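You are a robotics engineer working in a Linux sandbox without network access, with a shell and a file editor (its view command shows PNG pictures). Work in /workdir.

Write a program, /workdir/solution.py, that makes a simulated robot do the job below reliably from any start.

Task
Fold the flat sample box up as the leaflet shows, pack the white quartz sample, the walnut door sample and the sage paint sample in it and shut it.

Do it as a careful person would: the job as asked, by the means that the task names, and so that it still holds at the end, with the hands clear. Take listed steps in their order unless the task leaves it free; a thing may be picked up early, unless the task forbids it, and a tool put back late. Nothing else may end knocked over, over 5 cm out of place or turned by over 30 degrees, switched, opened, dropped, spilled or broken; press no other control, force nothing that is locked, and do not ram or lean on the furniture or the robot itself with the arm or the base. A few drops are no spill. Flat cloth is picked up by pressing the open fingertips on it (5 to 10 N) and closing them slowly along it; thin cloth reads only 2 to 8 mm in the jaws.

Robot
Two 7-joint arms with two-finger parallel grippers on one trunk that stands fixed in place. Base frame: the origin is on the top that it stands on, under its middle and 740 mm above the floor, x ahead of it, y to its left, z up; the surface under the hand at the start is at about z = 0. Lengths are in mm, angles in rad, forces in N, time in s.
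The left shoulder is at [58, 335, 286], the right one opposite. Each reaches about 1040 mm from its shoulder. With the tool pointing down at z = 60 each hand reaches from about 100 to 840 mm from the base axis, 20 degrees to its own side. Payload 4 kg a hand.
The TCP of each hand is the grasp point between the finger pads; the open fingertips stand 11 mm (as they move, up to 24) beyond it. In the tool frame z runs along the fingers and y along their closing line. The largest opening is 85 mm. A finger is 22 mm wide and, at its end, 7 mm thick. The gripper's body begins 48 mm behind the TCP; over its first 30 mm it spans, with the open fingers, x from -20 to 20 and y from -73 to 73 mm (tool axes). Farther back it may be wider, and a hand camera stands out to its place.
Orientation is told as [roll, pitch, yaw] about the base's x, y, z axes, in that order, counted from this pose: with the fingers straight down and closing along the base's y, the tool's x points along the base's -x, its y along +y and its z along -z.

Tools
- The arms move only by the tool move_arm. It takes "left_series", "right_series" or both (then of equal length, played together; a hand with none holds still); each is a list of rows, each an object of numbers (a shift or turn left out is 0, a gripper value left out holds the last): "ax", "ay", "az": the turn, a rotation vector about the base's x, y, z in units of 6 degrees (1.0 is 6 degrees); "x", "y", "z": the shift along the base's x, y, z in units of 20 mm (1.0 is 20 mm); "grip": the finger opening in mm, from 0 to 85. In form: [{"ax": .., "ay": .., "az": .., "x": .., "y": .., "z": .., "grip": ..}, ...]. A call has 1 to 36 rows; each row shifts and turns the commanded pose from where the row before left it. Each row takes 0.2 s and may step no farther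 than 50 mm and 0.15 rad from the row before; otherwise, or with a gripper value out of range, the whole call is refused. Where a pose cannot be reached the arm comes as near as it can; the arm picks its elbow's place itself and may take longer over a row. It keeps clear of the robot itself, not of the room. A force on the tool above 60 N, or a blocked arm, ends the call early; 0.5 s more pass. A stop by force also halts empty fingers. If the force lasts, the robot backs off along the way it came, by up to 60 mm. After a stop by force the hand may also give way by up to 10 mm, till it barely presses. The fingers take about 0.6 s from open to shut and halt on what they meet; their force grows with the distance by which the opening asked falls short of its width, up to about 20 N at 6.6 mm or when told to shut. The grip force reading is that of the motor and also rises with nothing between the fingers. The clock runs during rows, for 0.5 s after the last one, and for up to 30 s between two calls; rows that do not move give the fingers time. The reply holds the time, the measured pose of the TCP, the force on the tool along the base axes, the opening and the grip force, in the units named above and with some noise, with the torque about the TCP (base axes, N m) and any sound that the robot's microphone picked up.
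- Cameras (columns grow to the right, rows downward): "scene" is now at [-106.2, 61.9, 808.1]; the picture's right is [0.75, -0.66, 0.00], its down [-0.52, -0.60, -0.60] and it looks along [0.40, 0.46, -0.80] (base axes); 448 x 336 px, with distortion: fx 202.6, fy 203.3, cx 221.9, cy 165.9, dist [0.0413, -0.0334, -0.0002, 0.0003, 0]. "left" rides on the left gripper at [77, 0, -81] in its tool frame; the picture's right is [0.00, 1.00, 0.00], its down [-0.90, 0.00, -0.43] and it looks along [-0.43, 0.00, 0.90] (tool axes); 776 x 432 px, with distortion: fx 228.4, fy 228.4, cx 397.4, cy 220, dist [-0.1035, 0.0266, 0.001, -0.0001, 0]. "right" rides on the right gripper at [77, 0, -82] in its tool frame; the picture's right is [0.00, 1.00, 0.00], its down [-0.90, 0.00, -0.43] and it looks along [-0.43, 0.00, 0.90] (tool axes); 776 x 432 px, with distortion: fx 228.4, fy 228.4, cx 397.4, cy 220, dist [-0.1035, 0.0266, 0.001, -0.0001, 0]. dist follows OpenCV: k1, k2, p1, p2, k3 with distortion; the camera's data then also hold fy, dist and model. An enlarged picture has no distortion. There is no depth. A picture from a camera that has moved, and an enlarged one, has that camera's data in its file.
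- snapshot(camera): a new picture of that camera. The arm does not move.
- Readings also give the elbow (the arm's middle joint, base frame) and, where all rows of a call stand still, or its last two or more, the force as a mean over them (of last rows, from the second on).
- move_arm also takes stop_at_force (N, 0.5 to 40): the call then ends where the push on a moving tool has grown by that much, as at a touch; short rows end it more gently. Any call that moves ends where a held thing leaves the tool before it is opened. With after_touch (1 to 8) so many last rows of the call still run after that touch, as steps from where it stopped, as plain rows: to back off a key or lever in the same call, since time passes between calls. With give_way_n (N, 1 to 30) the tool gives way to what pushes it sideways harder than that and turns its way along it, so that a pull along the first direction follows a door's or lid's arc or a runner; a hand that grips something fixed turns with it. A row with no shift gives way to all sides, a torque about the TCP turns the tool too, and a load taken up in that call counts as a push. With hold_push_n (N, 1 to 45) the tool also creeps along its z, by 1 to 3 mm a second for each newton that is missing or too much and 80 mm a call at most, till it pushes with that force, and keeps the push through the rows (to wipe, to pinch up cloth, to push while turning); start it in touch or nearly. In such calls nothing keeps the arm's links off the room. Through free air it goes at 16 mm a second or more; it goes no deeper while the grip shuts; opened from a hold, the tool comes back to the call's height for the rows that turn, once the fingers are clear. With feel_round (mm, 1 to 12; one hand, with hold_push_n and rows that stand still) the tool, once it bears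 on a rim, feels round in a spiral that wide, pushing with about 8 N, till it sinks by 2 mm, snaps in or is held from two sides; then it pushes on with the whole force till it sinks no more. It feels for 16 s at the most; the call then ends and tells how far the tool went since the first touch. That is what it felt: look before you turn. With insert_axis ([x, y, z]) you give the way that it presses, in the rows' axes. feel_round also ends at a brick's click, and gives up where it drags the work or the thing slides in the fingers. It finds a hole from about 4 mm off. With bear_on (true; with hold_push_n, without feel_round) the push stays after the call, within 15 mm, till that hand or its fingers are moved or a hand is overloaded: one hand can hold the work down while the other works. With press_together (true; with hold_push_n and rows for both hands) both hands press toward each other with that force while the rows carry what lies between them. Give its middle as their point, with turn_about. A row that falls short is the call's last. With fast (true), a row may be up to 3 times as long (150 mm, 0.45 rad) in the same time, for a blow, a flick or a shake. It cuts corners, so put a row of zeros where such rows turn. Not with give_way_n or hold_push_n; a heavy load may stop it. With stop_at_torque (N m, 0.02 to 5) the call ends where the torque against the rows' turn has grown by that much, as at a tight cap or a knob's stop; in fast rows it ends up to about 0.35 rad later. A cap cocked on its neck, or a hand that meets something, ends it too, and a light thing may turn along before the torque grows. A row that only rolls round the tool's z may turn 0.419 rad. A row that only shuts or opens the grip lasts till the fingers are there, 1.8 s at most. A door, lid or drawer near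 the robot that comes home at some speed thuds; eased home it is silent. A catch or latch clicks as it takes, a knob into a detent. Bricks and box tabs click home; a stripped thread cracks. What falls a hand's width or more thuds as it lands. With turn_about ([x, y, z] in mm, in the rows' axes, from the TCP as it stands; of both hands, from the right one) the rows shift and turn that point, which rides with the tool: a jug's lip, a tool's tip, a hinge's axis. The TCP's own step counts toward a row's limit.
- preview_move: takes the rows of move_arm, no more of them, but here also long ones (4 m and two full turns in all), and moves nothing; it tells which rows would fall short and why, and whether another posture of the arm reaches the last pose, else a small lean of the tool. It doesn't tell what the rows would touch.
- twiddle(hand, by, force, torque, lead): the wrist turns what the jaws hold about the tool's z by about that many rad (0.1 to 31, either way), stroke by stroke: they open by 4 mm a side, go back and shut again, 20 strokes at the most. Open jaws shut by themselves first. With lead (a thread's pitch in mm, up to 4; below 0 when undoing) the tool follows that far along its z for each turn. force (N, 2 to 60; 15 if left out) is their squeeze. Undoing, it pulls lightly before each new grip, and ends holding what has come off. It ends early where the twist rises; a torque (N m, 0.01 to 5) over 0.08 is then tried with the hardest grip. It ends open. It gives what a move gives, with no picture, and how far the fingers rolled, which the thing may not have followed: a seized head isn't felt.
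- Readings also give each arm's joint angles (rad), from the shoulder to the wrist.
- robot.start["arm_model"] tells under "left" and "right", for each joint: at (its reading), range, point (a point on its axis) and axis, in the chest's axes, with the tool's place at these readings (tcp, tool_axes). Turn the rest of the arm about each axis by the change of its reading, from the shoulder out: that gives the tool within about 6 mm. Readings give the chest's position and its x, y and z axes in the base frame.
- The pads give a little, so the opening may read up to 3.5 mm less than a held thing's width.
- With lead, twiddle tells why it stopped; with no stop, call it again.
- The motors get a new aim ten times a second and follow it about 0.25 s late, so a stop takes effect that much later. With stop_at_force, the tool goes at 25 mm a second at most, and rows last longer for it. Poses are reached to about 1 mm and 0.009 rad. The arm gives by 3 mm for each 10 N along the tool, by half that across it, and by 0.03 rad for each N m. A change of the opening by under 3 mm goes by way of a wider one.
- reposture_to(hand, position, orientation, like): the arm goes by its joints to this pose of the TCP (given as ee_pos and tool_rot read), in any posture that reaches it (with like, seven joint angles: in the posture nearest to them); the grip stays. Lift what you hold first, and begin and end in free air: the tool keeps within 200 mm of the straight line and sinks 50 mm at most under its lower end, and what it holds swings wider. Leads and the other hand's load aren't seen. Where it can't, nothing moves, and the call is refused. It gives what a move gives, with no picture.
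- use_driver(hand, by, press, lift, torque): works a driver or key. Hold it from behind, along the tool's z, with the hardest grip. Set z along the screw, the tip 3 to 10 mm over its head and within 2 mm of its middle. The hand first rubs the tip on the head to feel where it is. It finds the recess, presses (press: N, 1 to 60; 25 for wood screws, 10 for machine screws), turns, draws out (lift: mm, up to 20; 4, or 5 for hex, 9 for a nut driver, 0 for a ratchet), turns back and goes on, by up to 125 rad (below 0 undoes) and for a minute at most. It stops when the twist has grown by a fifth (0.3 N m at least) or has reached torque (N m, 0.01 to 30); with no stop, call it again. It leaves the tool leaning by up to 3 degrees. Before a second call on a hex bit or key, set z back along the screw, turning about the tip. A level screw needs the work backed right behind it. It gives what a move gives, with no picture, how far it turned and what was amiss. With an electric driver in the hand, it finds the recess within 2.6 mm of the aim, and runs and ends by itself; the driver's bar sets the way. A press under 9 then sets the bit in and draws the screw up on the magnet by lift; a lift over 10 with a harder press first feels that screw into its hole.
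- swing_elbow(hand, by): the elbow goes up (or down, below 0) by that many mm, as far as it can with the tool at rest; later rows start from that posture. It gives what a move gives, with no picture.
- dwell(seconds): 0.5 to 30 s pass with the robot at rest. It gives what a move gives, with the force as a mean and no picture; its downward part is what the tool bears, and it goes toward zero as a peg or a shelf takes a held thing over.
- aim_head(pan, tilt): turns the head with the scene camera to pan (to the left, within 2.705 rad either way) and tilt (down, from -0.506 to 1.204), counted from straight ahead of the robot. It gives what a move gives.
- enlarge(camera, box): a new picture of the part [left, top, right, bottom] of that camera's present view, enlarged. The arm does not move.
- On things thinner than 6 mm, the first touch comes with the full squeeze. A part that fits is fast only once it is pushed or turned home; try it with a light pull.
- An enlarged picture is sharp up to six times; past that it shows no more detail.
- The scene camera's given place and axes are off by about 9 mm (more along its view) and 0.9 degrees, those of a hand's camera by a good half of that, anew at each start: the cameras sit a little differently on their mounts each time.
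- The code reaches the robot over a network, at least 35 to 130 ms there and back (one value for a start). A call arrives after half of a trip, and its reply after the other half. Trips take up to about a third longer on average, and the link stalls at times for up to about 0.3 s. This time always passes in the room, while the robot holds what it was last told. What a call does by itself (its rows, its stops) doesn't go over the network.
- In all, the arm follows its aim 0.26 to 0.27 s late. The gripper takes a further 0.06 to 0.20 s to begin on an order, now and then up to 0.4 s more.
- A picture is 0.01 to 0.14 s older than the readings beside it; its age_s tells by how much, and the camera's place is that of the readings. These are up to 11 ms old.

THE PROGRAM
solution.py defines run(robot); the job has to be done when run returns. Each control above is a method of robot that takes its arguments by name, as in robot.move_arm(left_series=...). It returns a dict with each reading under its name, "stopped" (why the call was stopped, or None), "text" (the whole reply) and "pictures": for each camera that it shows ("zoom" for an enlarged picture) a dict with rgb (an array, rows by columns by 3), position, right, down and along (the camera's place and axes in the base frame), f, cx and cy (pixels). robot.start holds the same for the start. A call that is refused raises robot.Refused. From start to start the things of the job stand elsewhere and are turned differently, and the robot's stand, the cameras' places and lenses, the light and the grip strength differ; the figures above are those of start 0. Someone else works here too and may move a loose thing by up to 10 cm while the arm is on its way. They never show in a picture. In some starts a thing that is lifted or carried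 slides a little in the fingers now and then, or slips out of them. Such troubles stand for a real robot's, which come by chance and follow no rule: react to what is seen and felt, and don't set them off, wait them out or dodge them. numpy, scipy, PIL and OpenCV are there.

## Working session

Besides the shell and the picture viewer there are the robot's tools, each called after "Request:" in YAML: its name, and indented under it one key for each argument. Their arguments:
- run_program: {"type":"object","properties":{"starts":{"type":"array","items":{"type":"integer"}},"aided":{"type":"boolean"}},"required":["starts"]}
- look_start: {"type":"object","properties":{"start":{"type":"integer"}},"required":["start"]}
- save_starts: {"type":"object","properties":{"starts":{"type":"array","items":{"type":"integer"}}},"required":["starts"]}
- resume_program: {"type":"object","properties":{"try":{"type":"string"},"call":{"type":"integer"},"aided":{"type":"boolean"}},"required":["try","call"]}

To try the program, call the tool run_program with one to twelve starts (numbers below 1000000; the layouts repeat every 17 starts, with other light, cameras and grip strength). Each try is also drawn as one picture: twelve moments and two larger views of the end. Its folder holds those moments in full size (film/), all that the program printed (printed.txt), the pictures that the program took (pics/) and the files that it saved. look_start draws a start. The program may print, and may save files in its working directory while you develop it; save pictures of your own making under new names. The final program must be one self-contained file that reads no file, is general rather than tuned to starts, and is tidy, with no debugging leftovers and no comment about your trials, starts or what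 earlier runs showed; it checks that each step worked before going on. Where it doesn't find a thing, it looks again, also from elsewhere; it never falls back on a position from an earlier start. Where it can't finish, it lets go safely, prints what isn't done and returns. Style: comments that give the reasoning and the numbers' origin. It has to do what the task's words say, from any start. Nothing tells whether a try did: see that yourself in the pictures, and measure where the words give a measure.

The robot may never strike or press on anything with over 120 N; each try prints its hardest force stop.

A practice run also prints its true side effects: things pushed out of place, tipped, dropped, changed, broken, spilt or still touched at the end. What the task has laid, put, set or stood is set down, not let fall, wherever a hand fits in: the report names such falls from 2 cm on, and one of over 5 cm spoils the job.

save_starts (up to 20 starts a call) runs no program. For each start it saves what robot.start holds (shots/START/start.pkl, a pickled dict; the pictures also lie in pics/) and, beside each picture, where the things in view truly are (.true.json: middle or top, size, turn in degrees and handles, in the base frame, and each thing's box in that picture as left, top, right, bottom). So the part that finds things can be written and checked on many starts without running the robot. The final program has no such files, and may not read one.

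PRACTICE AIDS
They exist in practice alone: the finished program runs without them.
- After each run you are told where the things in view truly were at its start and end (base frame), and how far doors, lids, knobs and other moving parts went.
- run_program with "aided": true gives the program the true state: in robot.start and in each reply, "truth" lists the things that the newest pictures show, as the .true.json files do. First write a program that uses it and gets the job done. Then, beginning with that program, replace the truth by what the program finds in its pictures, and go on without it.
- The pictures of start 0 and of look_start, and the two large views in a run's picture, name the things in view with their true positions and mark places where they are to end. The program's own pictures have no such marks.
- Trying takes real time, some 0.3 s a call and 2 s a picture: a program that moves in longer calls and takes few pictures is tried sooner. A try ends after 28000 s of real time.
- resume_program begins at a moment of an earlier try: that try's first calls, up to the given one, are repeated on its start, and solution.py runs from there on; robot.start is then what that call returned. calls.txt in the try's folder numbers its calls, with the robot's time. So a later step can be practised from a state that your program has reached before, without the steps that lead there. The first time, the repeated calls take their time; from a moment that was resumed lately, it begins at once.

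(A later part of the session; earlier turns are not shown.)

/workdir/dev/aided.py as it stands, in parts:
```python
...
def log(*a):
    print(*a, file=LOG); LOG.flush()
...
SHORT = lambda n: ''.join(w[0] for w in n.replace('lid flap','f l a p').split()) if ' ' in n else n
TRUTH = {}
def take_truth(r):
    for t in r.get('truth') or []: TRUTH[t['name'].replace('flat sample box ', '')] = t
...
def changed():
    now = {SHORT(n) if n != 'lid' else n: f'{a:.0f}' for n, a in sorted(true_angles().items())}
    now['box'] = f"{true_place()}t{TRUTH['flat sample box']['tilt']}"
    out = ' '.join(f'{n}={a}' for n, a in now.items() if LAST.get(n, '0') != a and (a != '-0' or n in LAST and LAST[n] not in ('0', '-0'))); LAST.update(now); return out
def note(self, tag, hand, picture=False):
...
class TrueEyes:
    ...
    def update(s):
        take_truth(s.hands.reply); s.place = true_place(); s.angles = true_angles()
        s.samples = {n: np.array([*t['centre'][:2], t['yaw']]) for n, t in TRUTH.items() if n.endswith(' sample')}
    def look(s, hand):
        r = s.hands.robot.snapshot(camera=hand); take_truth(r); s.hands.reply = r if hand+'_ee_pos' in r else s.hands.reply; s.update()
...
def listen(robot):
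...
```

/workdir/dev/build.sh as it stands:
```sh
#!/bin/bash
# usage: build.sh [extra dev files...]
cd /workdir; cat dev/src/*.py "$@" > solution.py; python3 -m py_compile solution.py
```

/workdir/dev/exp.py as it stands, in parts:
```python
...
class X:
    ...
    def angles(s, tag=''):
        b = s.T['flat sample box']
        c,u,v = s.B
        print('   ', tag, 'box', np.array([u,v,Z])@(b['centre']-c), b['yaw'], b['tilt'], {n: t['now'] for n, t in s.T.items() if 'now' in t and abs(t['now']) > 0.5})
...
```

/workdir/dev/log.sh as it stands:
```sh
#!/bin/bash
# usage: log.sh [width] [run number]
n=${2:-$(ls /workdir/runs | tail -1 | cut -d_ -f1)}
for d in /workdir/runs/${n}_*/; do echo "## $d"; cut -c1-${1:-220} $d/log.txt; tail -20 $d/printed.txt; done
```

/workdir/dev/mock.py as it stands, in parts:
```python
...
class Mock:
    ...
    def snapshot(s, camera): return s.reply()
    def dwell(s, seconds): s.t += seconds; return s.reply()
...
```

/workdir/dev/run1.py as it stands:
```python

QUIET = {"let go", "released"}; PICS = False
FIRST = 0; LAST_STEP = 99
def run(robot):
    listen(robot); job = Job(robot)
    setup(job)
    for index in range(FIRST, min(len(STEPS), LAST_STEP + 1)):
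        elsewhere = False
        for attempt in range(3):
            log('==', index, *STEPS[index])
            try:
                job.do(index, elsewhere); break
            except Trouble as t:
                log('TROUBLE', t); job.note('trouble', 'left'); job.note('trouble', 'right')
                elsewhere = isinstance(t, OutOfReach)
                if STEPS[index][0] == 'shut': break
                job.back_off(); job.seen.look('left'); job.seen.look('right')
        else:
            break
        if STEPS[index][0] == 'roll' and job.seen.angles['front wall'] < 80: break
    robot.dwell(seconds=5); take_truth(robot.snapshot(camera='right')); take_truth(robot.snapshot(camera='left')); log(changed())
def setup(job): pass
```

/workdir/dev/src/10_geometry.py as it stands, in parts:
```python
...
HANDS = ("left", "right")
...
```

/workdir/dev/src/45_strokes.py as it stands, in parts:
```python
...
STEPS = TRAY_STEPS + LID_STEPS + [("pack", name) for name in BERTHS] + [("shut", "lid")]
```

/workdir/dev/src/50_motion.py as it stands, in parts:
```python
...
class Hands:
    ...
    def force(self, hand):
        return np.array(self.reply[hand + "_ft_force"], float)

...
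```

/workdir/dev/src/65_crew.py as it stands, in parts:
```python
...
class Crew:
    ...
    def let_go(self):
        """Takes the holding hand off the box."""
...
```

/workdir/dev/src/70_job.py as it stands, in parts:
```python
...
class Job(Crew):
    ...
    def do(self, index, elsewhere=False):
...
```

```bash
cd /workdir && cat dev/src/65_crew.py
```

```text
# --------------------------------------------------------------------------- the two hands at work

class Crew:
    """Brings the hands to their places at the box, and the box and the samples to theirs."""

    def __init__(self, robot):
        self.hands = Hands(robot)
        self.arms = self.hands.arms
        self.seen = Eyes(self.hands)
        self.rng = np.random.default_rng(0)
        self.holder = None  # the hand that holds the box

    # ---- getting into place

    def box_solids(self):
        return raised_solids(self.seen.angles).moved(*placed(self.seen.place))

    def obstacles(self, but=None):
        return self.seen.room.solids + self.seen.sample_solids(but)

    def around(self, hand):
        """Everything that this arm has to pass, the other arm too."""
        other = OTHER[hand]
        return (self.obstacles() + self.box_solids()
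                + arm_solids(self.arms[other], self.hands.joints(other), self.hands.grip[other]))

    def in_room(self, poses):
        """Poses of the box's frame in the robot's."""
        turned, shift = placed(self.seen.place)
        return poses[0] @ turned.T + shift, turned @ poses[1], poses[2]

    def posture_for(self, hand, poses, swivel, around):
        """A posture from which the arm, left to itself, goes through the poses; and its spheres."""
        arm = self.arms[hand]
        starts = arm.postures(poses[0][0], poses[1][0], swivel)
        P, R, opening = densify(*poses, 20.0, 0.1)
        paths, kept = arm.follow(starts, P, R)
        room = posture_room(arm, paths, opening, around, working=True).min(1)
        good = np.flatnonzero(kept.all(1) & (room > MARGIN / 2) & (arm.joint_room(starts) > MARGIN))
        if not len(good):
            return None
        best = min(good, key=lambda i: np.abs(starts[i] - self.hands.joints(hand)).max())
        return starts[best], arm.spheres(paths[best], opening)

    def let_go(self):
        """Takes the holding hand off the box."""
        if self.holder:
            hand, self.holder = self.holder, None
            self.hands.aim[hand] = self.hands.pose(hand)
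            at = self.hands.aim[hand][0]
            self.hands.must_move(hand, at + np.outer([6, 55], UP))
            self.note("let go", hand)
            self.hands.must_move(hand, at + HOVER * UP)

    def rest_postures(self, hand):
        """Postures with the elbow high and the hand hanging, turned to all sides but the back."""
        signs, roll = self.arms[hand].signs, self.hands.joints(hand)[6]
        return np.array([np.r_[np.array([a, lift, 0, bend, 0, 2.9 - bend - lift]) * signs[:6],
                               np.clip(roll, -2.6, 2.6)]
                         for a in np.radians(range(-120, 121, 15))
                         for lift, bend in ((0.0, 1.5), (-0.35, 1.75))])

    def make_way(self, hand, swept):
        """Moves an idle arm out of the spheres that the other one is going to sweep."""
        arm, now = self.arms[hand], self.hands.joints(hand)
        rests = np.vstack([now, self.rest_postures(hand)])
        swept = swept.reshape(1, -1, 3)
        gaps = gap_between(arm.spheres(rests, self.hands.grip[hand]), RADII, swept,
                           np.tile(RADII, swept.shape[1] // len(RADII)))[:, 0]
        if gaps[0] > 2 * ARM_GAP:
            return
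        room = posture_room(arm, rests, self.hands.grip[hand], self.around(hand))
        cost = np.abs(rests - now).max(1) - np.minimum(gaps, 200) / 200 - np.minimum(room, 60) / 60
        for i in np.argsort(cost):
            if i and gaps[i] > 3 * ARM_GAP and room[i] > 2 * MARGIN:
                if self.hands.travel(hand, rests[i], self.around(hand), self.rng):
                    return
        raise Trouble(f"the {hand} arm finds no place to wait in")

    def keep_off(self, hand, points):
        """Moves an idle arm away if the box is going to pass through these points near it."""
        balls = self.arms[hand].spheres(self.hands.joints(hand), self.hands.grip[hand])
        points = points.reshape(1, -1, 3)
        if gap_between(balls[None], RADII, points, np.zeros(points.shape[1]))[0, 0] < 2 * MARGIN:
            self.make_way(hand, np.concatenate([balls[None]] * 2))

    def go_to(self, hand, posture, opening):
        """Travels there; if the other arm is idle and bars the way, it steps aside first."""
        other, arm = OTHER[hand], self.arms[hand]
        if self.holder != other:
            self.make_way(other, arm.spheres(posture, opening))
        if self.hands.travel(hand, posture, self.around(hand), self.rng, opening):
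            return
        if self.holder != other:
            self.make_way(other, arm.spheres(joint_line(self.hands.joints(hand), posture), opening))
            if self.hands.travel(hand, posture, self.around(hand), self.rng, opening):
                return
        raise Trouble(f"the {hand} arm finds no route")

    def join(self, ways, rated, least=-np.inf):
        """Brings the free hand to the start of one of its rated ways, while the holding hand
        stays where it is; tells which way, or None."""
        hand, place = OTHER[self.holder], self.seen.place
        holding = self.arms[self.holder].spheres(self.hands.joints(self.holder),
                                                 self.hands.grip[self.holder])[None]
        numbers, swivels, scores, balls = rated
        if not len(numbers):
            return None
        gaps = gap_between(balls.reshape(len(balls), -1, 3), np.tile(RADII, balls.shape[1]),
                           holding, RADII)[:, 0]
        order = np.argsort(-scores - np.minimum(gaps, 40) / 2)
        for i in order[((gaps > ARM_GAP / 2) & (scores > least))[order]][:10]:
            found = self.posture_for(hand, ways.path(numbers[i], place), swivels[i], self.obstacles())
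            if (found and gap_between(found[1], RADII, holding, RADII).min() > ARM_GAP / 2
                    and self.hands.travel(hand, found[0], self.around(hand), self.rng,
                                          ways.opening[numbers[i], 0])):
                return numbers[i]
        return None

    def hold_suits(self, step):
        """Whether the holding hand can stay where it is for this step."""
        if (not self.holder or step.hold is None or self.hands.force(self.holder)[2] < 18
                or step.shove is not None and np.linalg.norm(step.shove) > 10):
            return False
        R, t = placed(self.seen.place)
        P, rot = self.hands.pose(self.holder)
        spots = step.hold.tips[:, -1]
        balls = (self.arms[self.holder].spheres(self.hands.joints(self.holder), 0) - t) @ R
        return (np.linalg.norm(spots - R.T @ (P + TIP * rot[:, 2] - t), axis=1).min() < 20
                and (step.hold.beside.distance(balls) - RADII)[FINGER_SPHERES:].min() > 6)

    def take_places(self, step):
        """Puts one hand on the box and the other at the start of its stroke; returns that hand
        and the choice of its way."""
        room, place = self.obstacles(), self.seen.place
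        pairs = step.pairs(self.arms, place, room)
        if self.hold_suits(step) and pairs:
            hand = OTHER[self.holder]
            best = max(step.rate_work(self.arms, h, place, room, MARGIN)[2].max(initial=-1e3)
                       for h in HANDS)
            way = self.join(step.work, step.rate_work(self.arms, hand, place, room, MARGIN), best - 14)
            if way is not None:
                self.seen.look(hand)
                return hand, step.work.choices[way]
        self.let_go()
        postures = {}

        def posture(hand, ways, way, swivel):
            key = hand, id(ways), way, swivel
            if key not in postures and len(postures) < 40:
                postures[key] = self.posture_for(hand, ways.path(way, place), swivel, room)
            return postures.get(key)

        for _, hand, way, swivel, hold, hold_swivel in pairs:
            work = posture(hand, step.work, way, swivel)
            if not work:
                continue
            if hold is None:
                self.make_way(OTHER[hand], work[1])
                self.keep_off(OTHER[hand], on_places(step.points, place))
                break
            press = posture(OTHER[hand], step.hold, hold, hold_swivel)
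            if press and gap_between(work[1], RADII, press[1], RADII).min() > ARM_GAP / 2:
                self.go_to(OTHER[hand], press[0], 0)
                self.seen.look(OTHER[hand])
                self.press(OTHER[hand], step.hold, hold)
                break
        else:
            raise OutOfReach("the arms cannot get at it")
        self.go_to(hand, work[0], step.work.opening[way, 0])
        self.seen.look(hand)
        return hand, step.work.choices[way]

    def press(self, hand, ways, way):
        P, R, _ = ways.path(way, self.seen.place)
        self.hands.must_move(hand, [P[0], P[1] + 10 * UP], R[0], step=30.0)
        self.hands.must_move(hand, P[1] + UP, step=5.0)
        self.holder = hand
        self.hold_down()

    def hold_down(self, sideways=np.zeros(3)):
        force = self.hands.bear_down(self.holder, HOLD_FORCE, 8, sideways, bear_on=True)
        self.note("bear", self.holder)
        if force < 14:
            raise Trouble("the holding hand does not bear on the box")

    # ---- sliding the box

    def shift_box(self, steps, elsewhere):
        """Slides the box to where the first of these steps, and more if possible, can be done."""
        self.let_go()
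        slides = Slides(self.seen.room, self.seen.angles, self.seen.place)
        best = slides.best_for(steps, self.arms, elsewhere)
        if best == slides.start:
            return
        if best is None:
            raise Trouble("there is no place on the table where the arms can get at it")
        path = slides.path(best)
        self.trace("slide", path[0], path[-1], len(path))
        self.clear(on_places(slides.points, path), path[-1])
        for _ in range(6):
            path = path[self.slide(path, slides.points):]
            if len(path) == 1:
                return
        raise Trouble("the box could not be slid all the way")

    def slide(self, path, points):
        """Takes the box by a standing wall along as much of the path as one grip allows; tells
        how many places it passed."""
        angles, room = self.seen.angles, self.obstacles()
        walls = [side + " side" for side in SIDES if angles.get(side + " side", 0) > 70]
        walls += ["front wall"] * (angles.get("wall top", 0) > 75)
        turned, shift = placed(path)
        found = []
        for wall, hand in itertools.product(walls, HANDS):
            ways = jaw_ways(wall, grip_lines(wall, angles), (0, -45, 45),
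                            raised_solids(angles, without=ROLL if wall in ROLL else [wall]))
            arm = self.arms[hand]
            numbers, swivels, scores, _ = (a[:24] for a in ways.rate(
                arm, path[0], room, self.box_solids(), MARGIN))
            if not len(numbers):
                continue
            starts = np.vstack([arm.postures(*(a[0] for a in ways.path(n, path[0])[:2]), swivel)
                                for n, swivel in zip(numbers, swivels)])
            numbers, scores = np.repeat(numbers, 2), np.repeat(scores, 2)
            P = np.einsum("kij,nj->nki", turned, ways.P[numbers, -1]) + shift
            R = turned @ ways.R[numbers, -1][:, None]
            down = P[:, :1] + np.array([54.0, 36.0, 18.0])[:, None] * UP
            q, kept = arm.follow(starts, np.concatenate([down, P], 1),
                                 np.concatenate([R[:, :1]] * 3 + [R], 1))
            free = posture_room(arm, q, 48.0, room, working=True)
            passed = np.cumprod(kept & (free > MARGIN), 1).sum(1) - 4
            for i in np.flatnonzero((passed > 0) & (arm.joint_room(starts) > MARGIN)):
                worth = (6 * passed[i] + 40 * (passed[i] == len(path) - 1) + scores[i] / 2
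                         - 4 * np.abs(starts[i] - self.hands.joints(hand)).max())
                found.append((worth, hand, ways, numbers[i], starts[i], q[i, :passed[i] + 4]))
        if not found:
            raise Trouble("no hand can take the box by a wall")
        _, hand, ways, way, posture, q = max(found, key=lambda grip: grip[0])
        path = path[:len(q) - 3]
        self.make_way(OTHER[hand], self.arms[hand].spheres(q[::2], 48.0))
        self.keep_off(OTHER[hand], on_places(points, path[::3]))
        self.go_to(hand, posture, ways.opening[way, 0])
        self.seen.look(hand)
        P, R, opening = ways.path(way, self.seen.place)
        self.hands.must_move(hand, P[:2], R[:2], opening[:2], step=20.0)
        self.hands.must_move(hand, P[2], R[2], 0)
        self.hands.wait(hand, 3)
        self.note("gripped", hand)
        if self.hands.width(hand) < 0.8:
            raise Trouble("the jaws missed the wall")
        turned, shift = placed(path)
        P, R = turned @ ways.P[way, -1] + shift, turned @ ways.R[way, -1]
        self.hands.must_move(hand, P, R, 0)
        self.note("slid", hand)
        self.seen.place = path[-1]
        self.hands.set_grip(hand, 40)
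        self.hands.must_move(hand, P[-1] + (HOVER - 20) * UP, step=25.0)
        self.seen.look(hand)
        return len(path) - 1

    # ---- carrying samples

    def loose(self):
        return [name for name in BERTHS if name not in self.packed]

    def clear(self, points, place):
        """Carries aside the samples that lie near these points, which the box is going to pass."""
        points = points.reshape(-1, 3)
        for name in self.loose():
            body = Solids([sample_solid(self.seen.samples[name])])
            if body.distance(points * [1, 1, 0]).min() < 25:
                self.put_aside(name, points, place)

    def put_aside(self, name, points, place):
        """Puts a sample down on a free spot as far as can be from the box's coming place."""
        room = self.seen.room
        spots = np.stack(np.meshgrid(*[np.arange(-900.0, 901, 30)] * 2, [0.0]), -1).reshape(-1, 3)
        spots = spots[(room.on_table(spots) > 70) & (room.solids.distance(spots + 10 * UP) > 100)
                      & (self.seen.sample_solids(name).distance(spots) > 85)]
        points = np.vstack([points, on_places(box_points(self.seen.angles), self.seen.place)])
        apart = spatial.cKDTree(points[:, :2]).query(spots[:, :2])[0]
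        worth = np.minimum(apart, 160) + np.minimum(np.linalg.norm(spots[:, :2] - place[:2], axis=1), 520) / 2
        here = self.seen.samples[name]
        worth -= np.linalg.norm(spots[:, :2] - here[:2], axis=1) / 8
        for hand in self.takers(name):
            span = np.linalg.norm((spots - self.arms[hand].shoulder)[:, :2], axis=1)
            usable = np.flatnonzero((apart > 75) & (span > 290) & (span < 680))
            for i in usable[np.argsort(-worth[usable])][:12]:
                for yaw in (here[2], here[2] + 90):
                    if self.carry(name, hand, np.array([*spots[i, :2], yaw]), 0.0, GRASP_LEANS, 70.0):
                        return
        raise Trouble(f"there is no place to put the {name} aside")

    def take_ways(self, name, leans=GRASP_LEANS):
        beside = self.seen.sample_solids(name) + self.box_solids()
        return grasp_ways(self.seen.samples[name], 0.0, 72.0, beside, leans)

    def takers(self, name):
        """The hands that can take a sample up, the better one first."""
        ways = self.take_ways(name)
        scores = {hand: ways.rate(self.arms[hand], np.zeros(3), self.seen.room.solids,
                                  self.box_solids(), MARGIN)[2].max(initial=-1e3) for hand in HANDS}
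        return sorted((hand for hand in HANDS if scores[hand] > -1e3), key=scores.get, reverse=True)

    def carry_line(self, name, goal, floor, via):
        """Places and heights of a sample on its way: low, but over whatever lies between."""
        start = self.seen.samples[name]
        corners = np.array([start[:2], via, goal[:2]])
        gone = np.r_[0, np.cumsum(np.linalg.norm(np.diff(corners, axis=0), axis=1) + 1)]
        t = np.linspace(0, 1, int(np.hypot(gone[-1], 2 * (goal - start)[2]) / 15) + 3)
        line = np.column_stack([*(np.interp(t, gone / gone[-1], c) for c in corners.T),
                                start[2] + t * (goal - start)[2]])
        body = on_places(np.array(list(itertools.product((-52, -26, 0, 26, 52), (-36, 0, 36), [0]))), line)
        around = self.obstacles(name) + self.box_solids()
        levels = np.array([16.0, 34.0, 67.0])
        free = np.array([np.minimum(around.distance(body + z * UP),
                                    around.distance(body + (z + 25) * UP)).min(1) > 11 for z in levels])
        if not free[-1].all():
            return None
        heights = ndimage.maximum_filter1d(levels[free.argmax(0)], 5, mode="nearest")
        return np.vstack([line[0], line, line[-1]]), np.r_[0, heights, floor]

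    def carry(self, name, hand, goal, floor, leans, release):
        """Takes a sample to `goal` on a floor of that height; False if this hand cannot."""
        arm, around = self.arms[hand], self.seen.room.solids

        def poses(line, heights, lean, flip):
            P, R = grasp_pose(lean, flip)
            turned, shift = placed(line)
            return turned @ P + shift + heights[:, None] * UP, turned @ R

        ways = self.take_ways(name, leans)
        numbers, swivels, _, _ = ways.rate(arm, np.zeros(3), around, self.box_solids(), MARGIN)
        start = self.seen.samples[name]
        least = start[2] + wrap(goal[2] - start[2], 180)
        ends = (least, least - 180 * np.sign(least - start[2]))
        ring = np.vstack([(turn(UP, np.arange(0, 360, 30.0)) @ EX)[:, :2] * r for r in (170, 260)])
        vias = np.vstack([(start + goal)[:2] / 2, goal[:2] + ring, start[:2] + ring])
        vias = vias[np.argsort(np.linalg.norm(vias - start[:2], axis=1)
                               + np.linalg.norm(vias - goal[:2], axis=1))]
        box, tries = self.box_solids(), 0
        for via, yaw in itertools.product(vias, ends):
            route, found = self.carry_line(name, np.array([*goal[:2], yaw]), floor, via), None
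            for way, swivel in list(zip(numbers, swivels))[:8] if route else ():
                P, R = poses(*route, *ways.choices[way])
                keys = (np.vstack([ways.P[way, 0], P, P[-1] + HOVER * UP]),
                        np.concatenate([R[:1], R, R[-1:]]), np.full(len(P) + 2, 56.0))
                balls = hand_spheres(*keys)
                if (arm.elbow(*keys[:2], swivel)[2].min() > MARGIN
                        and (box.distance(balls) - HAND_RADII)[:, FINGER_SPHERES:].min() > 1
                        and (around.distance(balls) - HAND_RADII).min() > MARGIN):
                    found, tries = self.posture_for(hand, keys, swivel, around), tries + 1
                    if found:
                        break
            if found or tries > 30:
                break
        if not found:
            return False
        self.let_go()
        self.make_way(OTHER[hand], found[1][::2])
        self.go_to(hand, found[0], 72.0)
        self.seen.look(hand)
        hands = self.hands
        if np.linalg.norm(self.seen.samples[name][:2] - start[:2]) > 25:
            raise Trouble(f"the {name} has been moved")
        self.seen.samples[name][2] = start[2] + wrap(self.seen.samples[name][2] - start[2], 180)
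        P, R = poses(*self.carry_line(name, np.array([*goal[:2], yaw]), floor, via) or route,
                     *ways.choices[way])
        hands.must_move(hand, [P[0] + 45 * UP, P[0]], R[0], 72, step=18.0)
        hands.set_grip(hand, 0)
        self.note("grasped", hand)
        if abs(hands.width(hand) - 2 * SAMPLE_HALF[1] + 1.5) > 4:
            raise Trouble(f"the jaws did not shut on the {name}")
        hands.must_move(hand, np.vstack([P[1:-1], P[-1] + 7 * UP]), R[1:], step=18.0)
        self.note("carried", hand)
        hands.move(hand, P[-1] - 4 * UP, step=4.0, stop_at_force=4.0)
        self.note("down", hand)
        hands.set_grip(hand, release)
        self.seen.samples[name] = np.array([*goal[:2], yaw])
        hands.must_move(hand, P[-1] + HOVER * UP, step=25.0)
        self.seen.look(hand)
        return True
```

```bash
cd /workdir && cat >> dev/run1.py <<'EOF'
def resumed(job, **defaults):
    for h in HANDS:
        if job.hands.force(h)[2] > 8: job.holder = h; job.let_go()
    job.seen.look('left'); job.seen.look('right')
    for n, a in defaults.items(): TRUTH.setdefault(n.replace('_', ' '), {'now': a})
    job.seen.update(); log({SHORT(k): round(v) for k, v in job.seen.angles.items()})
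def steps(job, indices):
    for index in indices:
        log('==', index, *STEPS[index])
        try:
            job.do(index)
        except Trouble as t:
            log('TROUBLE', t); job.note('trouble', 'left'); job.note('trouble', 'right')
            return False
    return True
def finish(robot):
    robot.dwell(seconds=5); take_truth(robot.snapshot(camera='right')); take_truth(robot.snapshot(camera='left')); log('END', changed())
EOF
cat > dev/x5.py <<'EOF'
START = 9
def run(robot):
    listen(robot); job = Job(robot)
    resumed(job, front_wall=89.5, wall_top=93, inner_wall=86, left_front_ear=89.5, right_front_ear=89.5, left_side=91, right_side=91, left_back_ear=81, right_back_ear=74, lid_flap=100, left_lid_wing=100, right_lid_wing=100)
    steps(job, (2, 6, 14, 15, 19))
    finish(robot)
EOF
dev/build.sh dev/truthroom.py dev/aided.py dev/run1.py dev/x5.py
```

```text
(no output)
```

Request:
resume_program:
  try: "047_start9"
  call: 376
  aided: true

```text
start 9: the program ran to its end; ended at 986 s after 105 calls; force stops 0; side effects: none; picture: runs/049_start9/film.png
truly, at the start (base frame, mm): flat sample box middle [312.0, 362.0, 2.0], turned 108.0 degrees; white quartz sample middle [632.0, 616.0, 10.0], turned -45.0 degrees; flat sample box inside top [310.0, 361.0, 3.0], turned 108.0 degrees; walnut door sample middle [423.0, 663.0, 10.0], turned 16.0 degrees; sage paint sample middle [600.0, 354.0, 10.0], turned -135.0 degrees; sample box leaflet middle [364.0, 30.0, 133.0], turned -142.0 degrees; flat sample box right front ear middle [392.0, 511.0, 2.0], turned to -0.0 degrees (shut 90.0, open 0.0); flat sample box wall top middle [456.0, 408.0, 2.0], turned to -0.0 degrees (shut 90.0, open 0.0); flat sample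 box front wall middle [428.0, 399.0, 2.0], turned to -0.0 degrees (shut 90.0, open 0.0); flat sample box inner wall middle [483.0, 417.0, 2.0], turned to 0.0 degrees (shut 90.0, open 0.0); flat sample box right side middle [276.0, 473.0, 2.0], turned to 0.0 degrees (shut 90.0, open 0.0); flat sample box left front ear middle [465.0, 288.0, 2.0], turned to -0.0 degrees (shut 90.0, open 0.0); flat sample box left side middle [348.0, 250.0, 2.0], turned to 0.0 degrees (shut 90.0, open 0.0); flat sample box left back ear middle [233.0, 213.0, 2.0], turned to 0.0 degrees (shut 90.0, open 0.0); flat sample box right back ear middle [160.0, 435.0, 2.0], turned to 0.0 degrees (shut 90.0, open 0.0); flat sample box back wall middle [196.0, 324.0, 2.0], turned to -0.0 degrees (shut 90.0, open 0.0)
truly, at the end (base frame, mm): flat sample box middle [393.0, 307.0, 2.0], turned 34.0 degrees; white quartz sample middle [632.0, 616.0, 10.0], turned -45.0 degrees; flat sample box inside top [392.0, 308.0, 3.0], turned 34.0 degrees; walnut door sample middle [423.0, 663.0, 10.0], turned 16.0 degrees; sage paint sample middle [720.0, 480.0, 10.0], turned -135.0 degrees; flat sample box wall top middle [445.0, 229.0, 52.0], turned to 92.7 degrees (shut 90.0, open 0.0); flat sample box left back ear middle [290.0, 348.0, 26.0], turned to 93.7 degrees (shut 90.0, open 0.0); flat sample box right back ear middle [393.0, 419.0, 27.0], turned to 91.0 degrees (shut 90.0, open 0.0); flat sample box left side middle [317.0, 256.0, 27.0], turned to 91.1 degrees (shut 90.0, open 0.0); flat sample box right side middle [468.0, 358.0, 27.0], turned to 90.7 degrees (shut 90.0, open 0.0); flat sample box back wall middle [327.0, 405.0, 15.0], turned to 32.6 degrees (shut 90.0, open 0.0); flat sample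 box inner wall middle [443.0, 232.0, 27.0], turned to 86.5 degrees (shut 90.0, open 0.0); flat sample box front wall middle [447.0, 227.0, 27.0], turned to 89.5 degrees (shut 90.0, open 0.0); flat sample box left lid wing middle [206.0, 435.0, 96.0], turned to 100.0 degrees (shut 90.0, open 0.0); flat sample box right lid wing middle [345.0, 528.0, 96.0], turned to 99.8 degrees (shut 90.0, open 0.0); flat sample box lid middle [271.0, 488.0, 77.0], turned to -1.1 degrees (shut 90.0, open 0.0)
truly, parts that move: flat sample box right front ear turns from 90 (shut) to 0 (open) degrees: -0 at the start, -0 to 89.6 on the way, 89.6 at the end; flat sample box wall top turns from 90 (shut) to 0 (open) degrees: -0 at the start, -0 to 93 on the way, 92.7 at the end; flat sample box front wall turns from 90 (shut) to 0 (open) degrees: -0 at the start, -0 to 89.5 on the way, 89.5 at the end; flat sample box inner wall turns from 90 (shut) to 0 (open) degrees: 0 at the start, 0 to 86.5 on the way, 86.5 at the end; flat sample box right side turns from 90 (shut) to 0 (open) degrees: 0 at the start, 0 to 91.1 on the way, 90.7 at the end; flat sample box left front ear turns from 90 (shut) to 0 (open) degrees: -0 at the start, -0 to -0 on the way, -0 at the end; flat sample box left side turns from 90 (shut) to 0 (open) degrees: 0 at the start, 0 to 91.2 on the way, 91.1 at the end; flat sample box left back ear turns from 90 (shut) to 0 (open) degrees: 0 at the start, 0 to 159.8 on the way, 93.7 at the end
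```

```bash
cd /workdir; dev/log.sh 220 | grep -v " lift l\| lift r" | head -120
```

```text
## /workdir/runs/049_start9/
{'llw': 100, 'lid': 0, 'flap': 100, 'rlw': 100, 'bw': 0, 'lbe': 81, 'rbe': 74, 'rs': 91, 'ls': 91, 'iw': 86, 'rfe': 90, 'wt': 93, 'fw': 90, 'lfe': 90}
== 2 ear right back ear
   score 48.0
  780 bear r tip=0,-1,7 e=0,0,0 F=-2,-1,22 w=0 oF=0,0,0  fw=90 iw=86 lbe=81 lfe=90 llw=100 ls=91 flap=100 rbe=74 rfe=90 rlw=100 rs=91 wt=93 box=[460. 367.  19.]t0
   way left (90, 14, 180)
  794 deepest l tip=-66,58,28 e=0,0,1 F=0,0,0 w=0 oF=-2,-1,22  rbe=156
  796 done l tip=-102,53,79 e=0,0,1 F=0,1,0 w=0 oF=-1,0,21  rbe=91
== 6 ear left back ear
   score 57.0
  815 bear l tip=-1,0,4 e=0,0,0 F=1,1,40 w=0 oF=0,0,-1  box=[459. 364.  19.]t0
   way right (180, 14, 180)
  841 deepest r tip=-63,-64,28 e=1,0,1 F=-1,0,0 w=0 oF=0,1,41  lbe=160 box=[459. 363.  19.]t0
  843 done r tip=-105,-53,78 e=0,-1,0 F=-1,0,0 w=0 oF=0,1,41  lbe=94
== 14 lift back wall
   score 62.0
   way right (0, -24, 1)
  855 pinched r tip=-331,0,22 e=0,0,0 F=1,0,0 w=3 oF=0,-1,41  flap=90
  863 raised r tip=-237,-1,198 e=-1,-1,-1 F=2,0,-5 w=3 oF=0,0,41  bw=42 lid=10 flap=67
  866 done r tip=-283,1,181 e=-1,0,1 F=1,0,0 w=50 oF=0,0,41  bw=10 lid=-2 flap=81
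== 15 upright back wall
   score None
   slide [459. 363.  19.] [359. 363. -56.] 23
  890 gripped l tip=0,92,24 e=0,1,-1 F=0,0,0 w=3 oF=1,0,0  box=[457. 364.  19.]t1
  895 slid l tip=-4,55,24 e=1,-1,-1 F=1,0,0 w=3 oF=0,0,0  box=[360. 363. -56.]t0
  909 bear r tip=-1,-1,7 e=0,0,0 F=0,-1,25 w=0 oF=0,-1,0  box=[359. 363. -56.]t0
   way left (0, 0, -1)
  917 lid 0 l tip=-338,0,23 e=0,0,0 F=0,1,0 w=0 oF=-1,-1,26  lid=-1 flap=90
  919 lid 2 l tip=-323,0,76 e=0,0,1 F=-1,0,0 w=0 oF=0,-1,25  bw=22 lid=2
  920 lid 4 l tip=-295,0,123 e=0,0,1 F=-2,1,1 w=0 oF=0,0,25  bw=32 lid=6
  922 lid 6 l tip=-256,0,163 e=0,0,1 F=0,-1,0 w=0 oF=0,0,26  bw=42 lid=11
  923 lid 8 l tip=-210,0,193 e=0,0,1 F=-1,0,0 w=0 oF=0,0,25  bw=55 lid=12
  925 lid 10 l tip=-159,0,211 e=-2,1,1 F=0,0,0 w=0 oF=-1,-1,26  bw=69 lid=11
  926 lid 12 l tip=-106,0,217 e=-1,0,1 F=-1,0,-1 w=0 oF=1,-2,26  bw=82
  928 lid 14 l tip=-87,0,215 e=-1,0,1 F=-1,0,-1 w=0 oF=0,-1,25  bw=88 lid=10
  933 held l tip=-88,0,215 e=-1,0,1 F=0,0,1 w=0 oF=2,-1,25  
  938 done l tip=-319,0,202 e=-2,0,1 F=-1,1,0 w=0 oF=0,-1,26  bw=36 lid=-0
== 19 shut lid
   score 79.0
   way left (0, 0, -1)
  950 lid 0 l tip=-296,-1,121 e=0,-1,0 F=0,1,0 w=0 oF=-1,0,0  bw=37 lid=-1 box=[357. 359. -56.]t0
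  951 lid 2 l tip=-257,0,162 e=0,0,0 F=0,0,0 w=0 oF=0,0,0  bw=48 lid=0 box=[360. 354. -56.]t0
  953 lid 4 l tip=-211,0,192 e=0,0,1 F=0,0,0 w=0 oF=0,0,-1  bw=57 lid=2 box=[369. 341. -56.]t0
  954 lid 6 l tip=-158,-1,211 e=-1,-1,0 F=1,1,1 w=0 oF=0,0,0  bw=55 flap=94 box=[389. 312. -56.]t0
  956 lid 8 l tip=-105,0,216 e=-1,0,0 F=1,0,0 w=0 oF=0,-1,0  bw=33 lid=-1 flap=101 box=[393. 307. -56.]t0
  958 lid 10 l tip=-67,-1,211 e=0,-1,0 F=0,0,-1 w=0 oF=0,0,0  
  959 lid 12 l tip=-33,0,193 e=0,0,0 F=0,0,0 w=0 oF=1,0,0  
  960 lid 14 l tip=-7,-1,166 e=0,-1,0 F=0,0,1 w=0 oF=-1,0,0  
  962 lid 16 l tip=11,-1,136 e=-1,-1,1 F=0,-1,0 w=0 oF=0,0,0  
  963 lid 18 l tip=25,0,104 e=-1,0,0 F=1,0,0 w=0 oF=0,0,0  
  965 lid 20 l tip=33,-1,72 e=-1,-1,1 F=0,0,1 w=0 oF=0,0,0  
  966 lid 22 l tip=35,0,54 e=-1,0,0 F=0,-1,0 w=0 oF=0,0,0  
  972 pressed l tip=23,-17,3 e=0,0,0 F=-1,0,14 w=0 oF=0,0,-1  
  978 eased l tip=34,0,59 e=0,0,0 F=0,0,0 w=0 oF=1,0,1  
  980 done l tip=-27,-2,195 e=0,-1,0 F=0,0,1 w=0 oF=0,0,-1  
END 
```

```bash
cd /workdir && grep -n " 93[789]\.\| 94[01]\." runs/049_start9/calls.txt; cat > dev/x5.py <<'EOF'
START = 9
def run(robot):
    listen(robot); job = Job(robot)
    resumed(job, front_wall=89.5, wall_top=93, inner_wall=86, left_front_ear=89.5, right_front_ear=89.5, left_side=91, right_side=91, left_back_ear=94, right_back_ear=91, lid_flap=100, left_lid_wing=100, right_lid_wing=100)
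    for n, c, y in (('white quartz sample', [632, 616, 10], -45), ('walnut door sample', [423, 663, 10], 16), ('sage paint sample', [720, 480, 10], -135)):
        TRUTH[n] = {'centre': c, 'yaw': y}
    job.seen.update()
    steps(job, (16, 17, 18, 19))
    finish(robot)
EOF
dev/build.sh dev/truthroom.py dev/aided.py dev/run1.py dev/x5.py
```

```text
455:455 938.2 s move_arm
456:456 938.3 s snapshot
457:457 939.8 s move_arm
458:458 940.8 s move_arm
```

Request:
resume_program:
  try: "049_start9"
  call: 456
  aided: true

```text
start 9: the program ran to its end; ended at 981 s after 19 calls; force stops 0; side effects: none; picture: runs/050_start9/film.png
truly, at the start (base frame, mm): flat sample box middle [312.0, 362.0, 2.0], turned 108.0 degrees; white quartz sample middle [632.0, 616.0, 10.0], turned -45.0 degrees; flat sample box inside top [310.0, 361.0, 3.0], turned 108.0 degrees; walnut door sample middle [423.0, 663.0, 10.0], turned 16.0 degrees; sage paint sample middle [600.0, 354.0, 10.0], turned -135.0 degrees; sample box leaflet middle [364.0, 30.0, 133.0], turned -142.0 degrees; flat sample box right front ear middle [392.0, 511.0, 2.0], turned to -0.0 degrees (shut 90.0, open 0.0); flat sample box wall top middle [456.0, 408.0, 2.0], turned to -0.0 degrees (shut 90.0, open 0.0); flat sample box front wall middle [428.0, 399.0, 2.0], turned to -0.0 degrees (shut 90.0, open 0.0); flat sample box inner wall middle [483.0, 417.0, 2.0], turned to 0.0 degrees (shut 90.0, open 0.0); flat sample box right side middle [276.0, 473.0, 2.0], turned to 0.0 degrees (shut 90.0, open 0.0); flat sample box left front ear middle [465.0, 288.0, 2.0], turned to -0.0 degrees (shut 90.0, open 0.0); flat sample box left side middle [348.0, 250.0, 2.0], turned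 to 0.0 degrees (shut 90.0, open 0.0); flat sample box left back ear middle [233.0, 213.0, 2.0], turned to 0.0 degrees (shut 90.0, open 0.0); flat sample box right back ear middle [160.0, 435.0, 2.0], turned to 0.0 degrees (shut 90.0, open 0.0); flat sample box back wall middle [196.0, 324.0, 2.0], turned to -0.0 degrees (shut 90.0, open 0.0)
truly, at the end (base frame, mm): flat sample box middle [358.0, 359.0, 2.0], turned 34.0 degrees; white quartz sample middle [326.0, 406.0, 13.0], turned -146.0 degrees; flat sample box inside top [357.0, 360.0, 3.0], turned 34.0 degrees; walnut door sample middle [423.0, 663.0, 10.0], turned 16.0 degrees; sage paint sample middle [720.0, 480.0, 10.0], turned -135.0 degrees; flat sample box left back ear middle [256.0, 401.0, 26.0], turned to 93.2 degrees (shut 90.0, open 0.0); flat sample box right back ear middle [359.0, 471.0, 27.0], turned to 91.1 degrees (shut 90.0, open 0.0); flat sample box back wall middle [293.0, 457.0, 16.0], turned to 35.0 degrees (shut 90.0, open 0.0); flat sample box left side middle [283.0, 308.0, 27.0], turned to 91.1 degrees (shut 90.0, open 0.0); flat sample box right side middle [434.0, 409.0, 27.0], turned to 91.0 degrees (shut 90.0, open 0.0); flat sample box wall top middle [410.0, 281.0, 52.0], turned to 92.8 degrees (shut 90.0, open 0.0); flat sample box lid middle [240.0, 537.0, 82.0], turned to -1.0 degrees (shut 90.0, open 0.0); flat sample box inner wall middle [408.0, 284.0, 27.0], turned to 86.4 degrees (shut 90.0, open 0.0); flat sample box front wall middle [412.0, 278.0, 27.0], turned to 89.5 degrees (shut 90.0, open 0.0); flat sample box left lid wing middle [175.0, 484.0, 100.0], turned to 100.0 degrees (shut 90.0, open 0.0); flat sample box right lid wing middle [314.0, 577.0, 100.0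], turned to 99.8 degrees (shut 90.0, open 0.0)
truly, parts that move: flat sample box right front ear turns from 90 (shut) to 0 (open) degrees: -0 at the start, -0 to 89.6 on the way, 89.6 at the end; flat sample box wall top turns from 90 (shut) to 0 (open) degrees: -0 at the start, -0 to 93 on the way, 92.8 at the end; flat sample box front wall turns from 90 (shut) to 0 (open) degrees: -0 at the start, -0 to 89.5 on the way, 89.5 at the end; flat sample box inner wall turns from 90 (shut) to 0 (open) degrees: 0 at the start, 0 to 86.4 on the way, 86.4 at the end; flat sample box right side turns from 90 (shut) to 0 (open) degrees: 0 at the start, 0 to 91.1 on the way, 91 at the end; flat sample box left front ear turns from 90 (shut) to 0 (open) degrees: -0 at the start, -0 to -0 on the way, -0 at the end; flat sample box left side turns from 90 (shut) to 0 (open) degrees: 0 at the start, 0 to 91.2 on the way, 91.1 at the end; flat sample box left back ear turns from 90 (shut) to 0 (open) degrees: 0 at the start, 0 to 159.2 on the way, 93.2 at the end
```

```bash
cd /workdir; dev/log.sh 220 | grep -v " lift l\| lift r" | head -120
```

```text
## /workdir/runs/050_start9/
{'iw': 86, 'flap': 88, 'wt': 93, 'ls': 91, 'rs': 91, 'rfe': 90, 'lbe': 93, 'rbe': 91, 'bw': 35, 'lid': -1, 'llw': 100, 'rlw': 100, 'fw': 90, 'lfe': 90}
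== 16 pack white quartz sample
   score 80.0
  960 grasped l tip=-60,370,4 e=-1,0,-1 F=1,0,0 w=48 oF=1,-1,0  bw=35 fw=90 iw=86 lbe=93 lfe=90 llw=100 ls=91 lid=-1 flap=88 rbe=91 rfe=90 rlw=100 rs=91 wt=93 box=[358. 359. -56.]t0
  969 carried l tip=-57,0,15 e=-2,0,0 F=1,0,-2 w=48 oF=0,0,0  
  971 down l tip=-57,0,7 e=0,0,0 F=0,-1,-3 w=48 oF=0,-1,0  
== 17 pack walnut door sample
   score 73.0
TROUBLE no hand can take it to the box
  974 trouble l tip=-54,0,89 e=1,0,1 F=0,0,0 w=57 oF=0,-1,0  
  974 trouble r tip=231,-279,406 e=0,1,1 F=0,-1,0 w=0 oF=0,0,0  
END 
```

```bash
cd /workdir && sed -i 's/steps(job, (16, 17, 18, 19))/steps(job, (16, 18)); steps(job, (19,))/' dev/x5.py && dev/build.sh dev/truthroom.py dev/aided.py dev/run1.py dev/x5.py
```

```text
(no output)
```

Request:
resume_program:
  try: "049_start9"
  call: 456
  aided: true

```text
start 9: the program ran to its end; ended at 1007 s after 34 calls; force stops 0; side effects: sample box lid is still touched; picture: runs/051_start9/film.png
truly, at the start (base frame, mm): flat sample box middle [312.0, 362.0, 2.0], turned 108.0 degrees; white quartz sample middle [632.0, 616.0, 10.0], turned -45.0 degrees; flat sample box inside top [310.0, 361.0, 3.0], turned 108.0 degrees; walnut door sample middle [423.0, 663.0, 10.0], turned 16.0 degrees; sage paint sample middle [600.0, 354.0, 10.0], turned -135.0 degrees; sample box leaflet middle [364.0, 30.0, 133.0], turned -142.0 degrees; flat sample box right front ear middle [392.0, 511.0, 2.0], turned to -0.0 degrees (shut 90.0, open 0.0); flat sample box wall top middle [456.0, 408.0, 2.0], turned to -0.0 degrees (shut 90.0, open 0.0); flat sample box front wall middle [428.0, 399.0, 2.0], turned to -0.0 degrees (shut 90.0, open 0.0); flat sample box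 inner wall middle [483.0, 417.0, 2.0], turned to 0.0 degrees (shut 90.0, open 0.0); flat sample box right side middle [276.0, 473.0, 2.0], turned to 0.0 degrees (shut 90.0, open 0.0); flat sample box left front ear middle [465.0, 288.0, 2.0], turned to -0.0 degrees (shut 90.0, open 0.0); flat sample box left side middle [348.0, 250.0, 2.0], turned to 0.0 degrees (shut 90.0, open 0.0); flat sample box left back ear middle [233.0, 213.0, 2.0], turned to 0.0 degrees (shut 90.0, open 0.0); flat sample box right back ear middle [160.0, 435.0, 2.0], turned to 0.0 degrees (shut 90.0, open 0.0); flat sample box back wall middle [196.0, 324.0, 2.0], turned to -0.0 degrees (shut 90.0, open 0.0)
truly, at the end (base frame, mm): flat sample box middle [359.0, 359.0, 1.0], turned 34.0 degrees; walnut door sample middle [423.0, 663.0, 10.0], turned 16.0 degrees; sage paint sample middle [720.0, 480.0, 10.0], turned -135.0 degrees; flat sample box lid middle [355.0, 365.0, 74.0], turned to 76.1 degrees (shut 90.0, open 0.0); flat sample box lid flap middle [408.0, 285.0, 75.0], turned to 84.8 degrees (shut 90.0, open 0.0); flat sample box wall top middle [411.0, 281.0, 52.0], turned to 94.9 degrees (shut 90.0, open 0.0); flat sample box right lid wing middle [429.0, 404.0, 55.0], turned to 99.8 degrees (shut 90.0, open 0.0); flat sample box left lid wing middle [290.0, 312.0, 55.0], turned to 100.0 degrees (shut 90.0, open 0.0); flat sample box front wall middle [413.0, 278.0, 27.0], turned to 89.4 degrees (shut 90.0, open 0.0); flat sample box right side middle [435.0, 409.0, 27.0], turned to 90.9 degrees (shut 90.0, open 0.0); flat sample box left side middle [283.0, 309.0, 27.0], turned to 91.1 degrees (shut 90.0, open 0.0); sample box leaflet middle [364.0, 30.0, 133.0], turned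 -142.0 degrees
truly, parts that move: flat sample box right front ear turns from 90 (shut) to 0 (open) degrees: -0 at the start, -0 to -0 on the way, -0 at the end; flat sample box wall top turns from 90 (shut) to 0 (open) degrees: -0 at the start, -0 to 94.9 on the way, 94.9 at the end; flat sample box front wall turns from 90 (shut) to 0 (open) degrees: -0 at the start, -0 to 89.5 on the way, 89.4 at the end; flat sample box inner wall turns from 90 (shut) to 0 (open) degrees: 0 at the start, 0 to 86.4 on the way, 84.3 at the end; flat sample box right side turns from 90 (shut) to 0 (open) degrees: 0 at the start, 0 to 91 on the way, 90.9 at the end; flat sample box left front ear turns from 90 (shut) to 0 (open) degrees: -0 at the start, -0 to -0 on the way, -0 at the end; flat sample box left side turns from 90 (shut) to 0 (open) degrees: 0 at the start, 0 to 91.1 on the way, 91.1 at the end; flat sample box left back ear turns from 90 (shut) to 0 (open) degrees: 0 at the start, 0 to 93.2 on the way, 93.2 at the end
```

```bash
cd /workdir; dev/log.sh 220 | grep -v " lift l\| lift r" | head -120
```

```text
## /workdir/runs/051_start9/
{'iw': 86, 'flap': 88, 'wt': 93, 'fw': 90, 'ls': 91, 'rs': 91, 'lbe': 93, 'rbe': 91, 'bw': 35, 'lid': -1, 'llw': 100, 'rlw': 100, 'lfe': 90, 'rfe': 90}
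== 16 pack white quartz sample
   score 80.0
  961 grasped l tip=-60,370,4 e=0,0,-1 F=0,0,0 w=48 oF=-1,0,0  bw=35 fw=90 iw=86 lbe=93 lfe=90 llw=100 ls=91 lid=-1 flap=88 rbe=91 rfe=90 rlw=100 rs=91 wt=93 box=[359. 359. -56.]t0
  969 carried l tip=-55,1,15 e=0,1,0 F=0,0,-2 w=48 oF=0,0,0  
  971 down l tip=-55,2,8 e=0,0,0 F=0,-1,-2 w=48 oF=0,0,0  
== 18 pack sage paint sample
   score 73.0
TROUBLE no hand can take it to the box
  973 trouble l tip=-55,-1,88 e=0,-1,0 F=-1,0,0 w=58 oF=1,0,0  
  973 trouble r tip=231,-280,405 e=1,1,0 F=1,0,0 w=0 oF=-1,0,0  
== 19 shut lid
   score 79.0
   way left (0, 0, -1)
  986 lid 0 l tip=-296,-1,120 e=0,-1,0 F=0,-1,1 w=0 oF=0,0,1  bw=38
  988 lid 2 l tip=-258,-1,161 e=0,-1,0 F=0,0,1 w=0 oF=0,0,-1  bw=50 lid=1
  989 lid 4 l tip=-212,0,191 e=0,0,0 F=0,0,1 w=0 oF=0,0,0  bw=62 lid=3
  991 lid 6 l tip=-158,0,210 e=0,0,0 F=0,0,0 w=0 oF=0,0,0  bw=74 lid=5
  992 lid 8 l tip=-106,-1,216 e=0,0,0 F=0,0,0 w=0 oF=0,0,-1  bw=86 lid=6
  994 lid 10 l tip=-66,-1,211 e=0,-1,0 F=-1,-1,0 w=0 oF=1,0,0  bw=90 lid=14
  995 lid 12 l tip=-32,-1,193 e=0,-1,0 F=-1,1,1 w=0 oF=1,1,0  lid=28
  997 lid 14 l tip=-7,-1,165 e=-1,-1,-1 F=0,-1,0 w=0 oF=0,0,0  lid=42
  998 lid 16 l tip=12,-1,135 e=0,-1,0 F=-1,0,0 w=0 oF=1,0,0  lid=55
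 1000 lid 18 l tip=26,-1,104 e=0,-1,0 F=-1,0,0 w=0 oF=0,0,0  lid=69
 1001 lid 20 l tip=32,0,86 e=-3,0,15 F=-13,-6,42 w=0 oF=-1,0,0  bw=91 fw=89 iw=84 lid=76 wt=95
TROUBLE the lid is stuck
 1001 trouble l tip=32,0,86 e=-3,0,15 F=-13,-6,42 w=0 oF=-1,0,0  
 1001 trouble r tip=231,-280,405 e=1,1,1 F=-1,0,0 w=0 oF=-13,-6,42  
END flap=85
```

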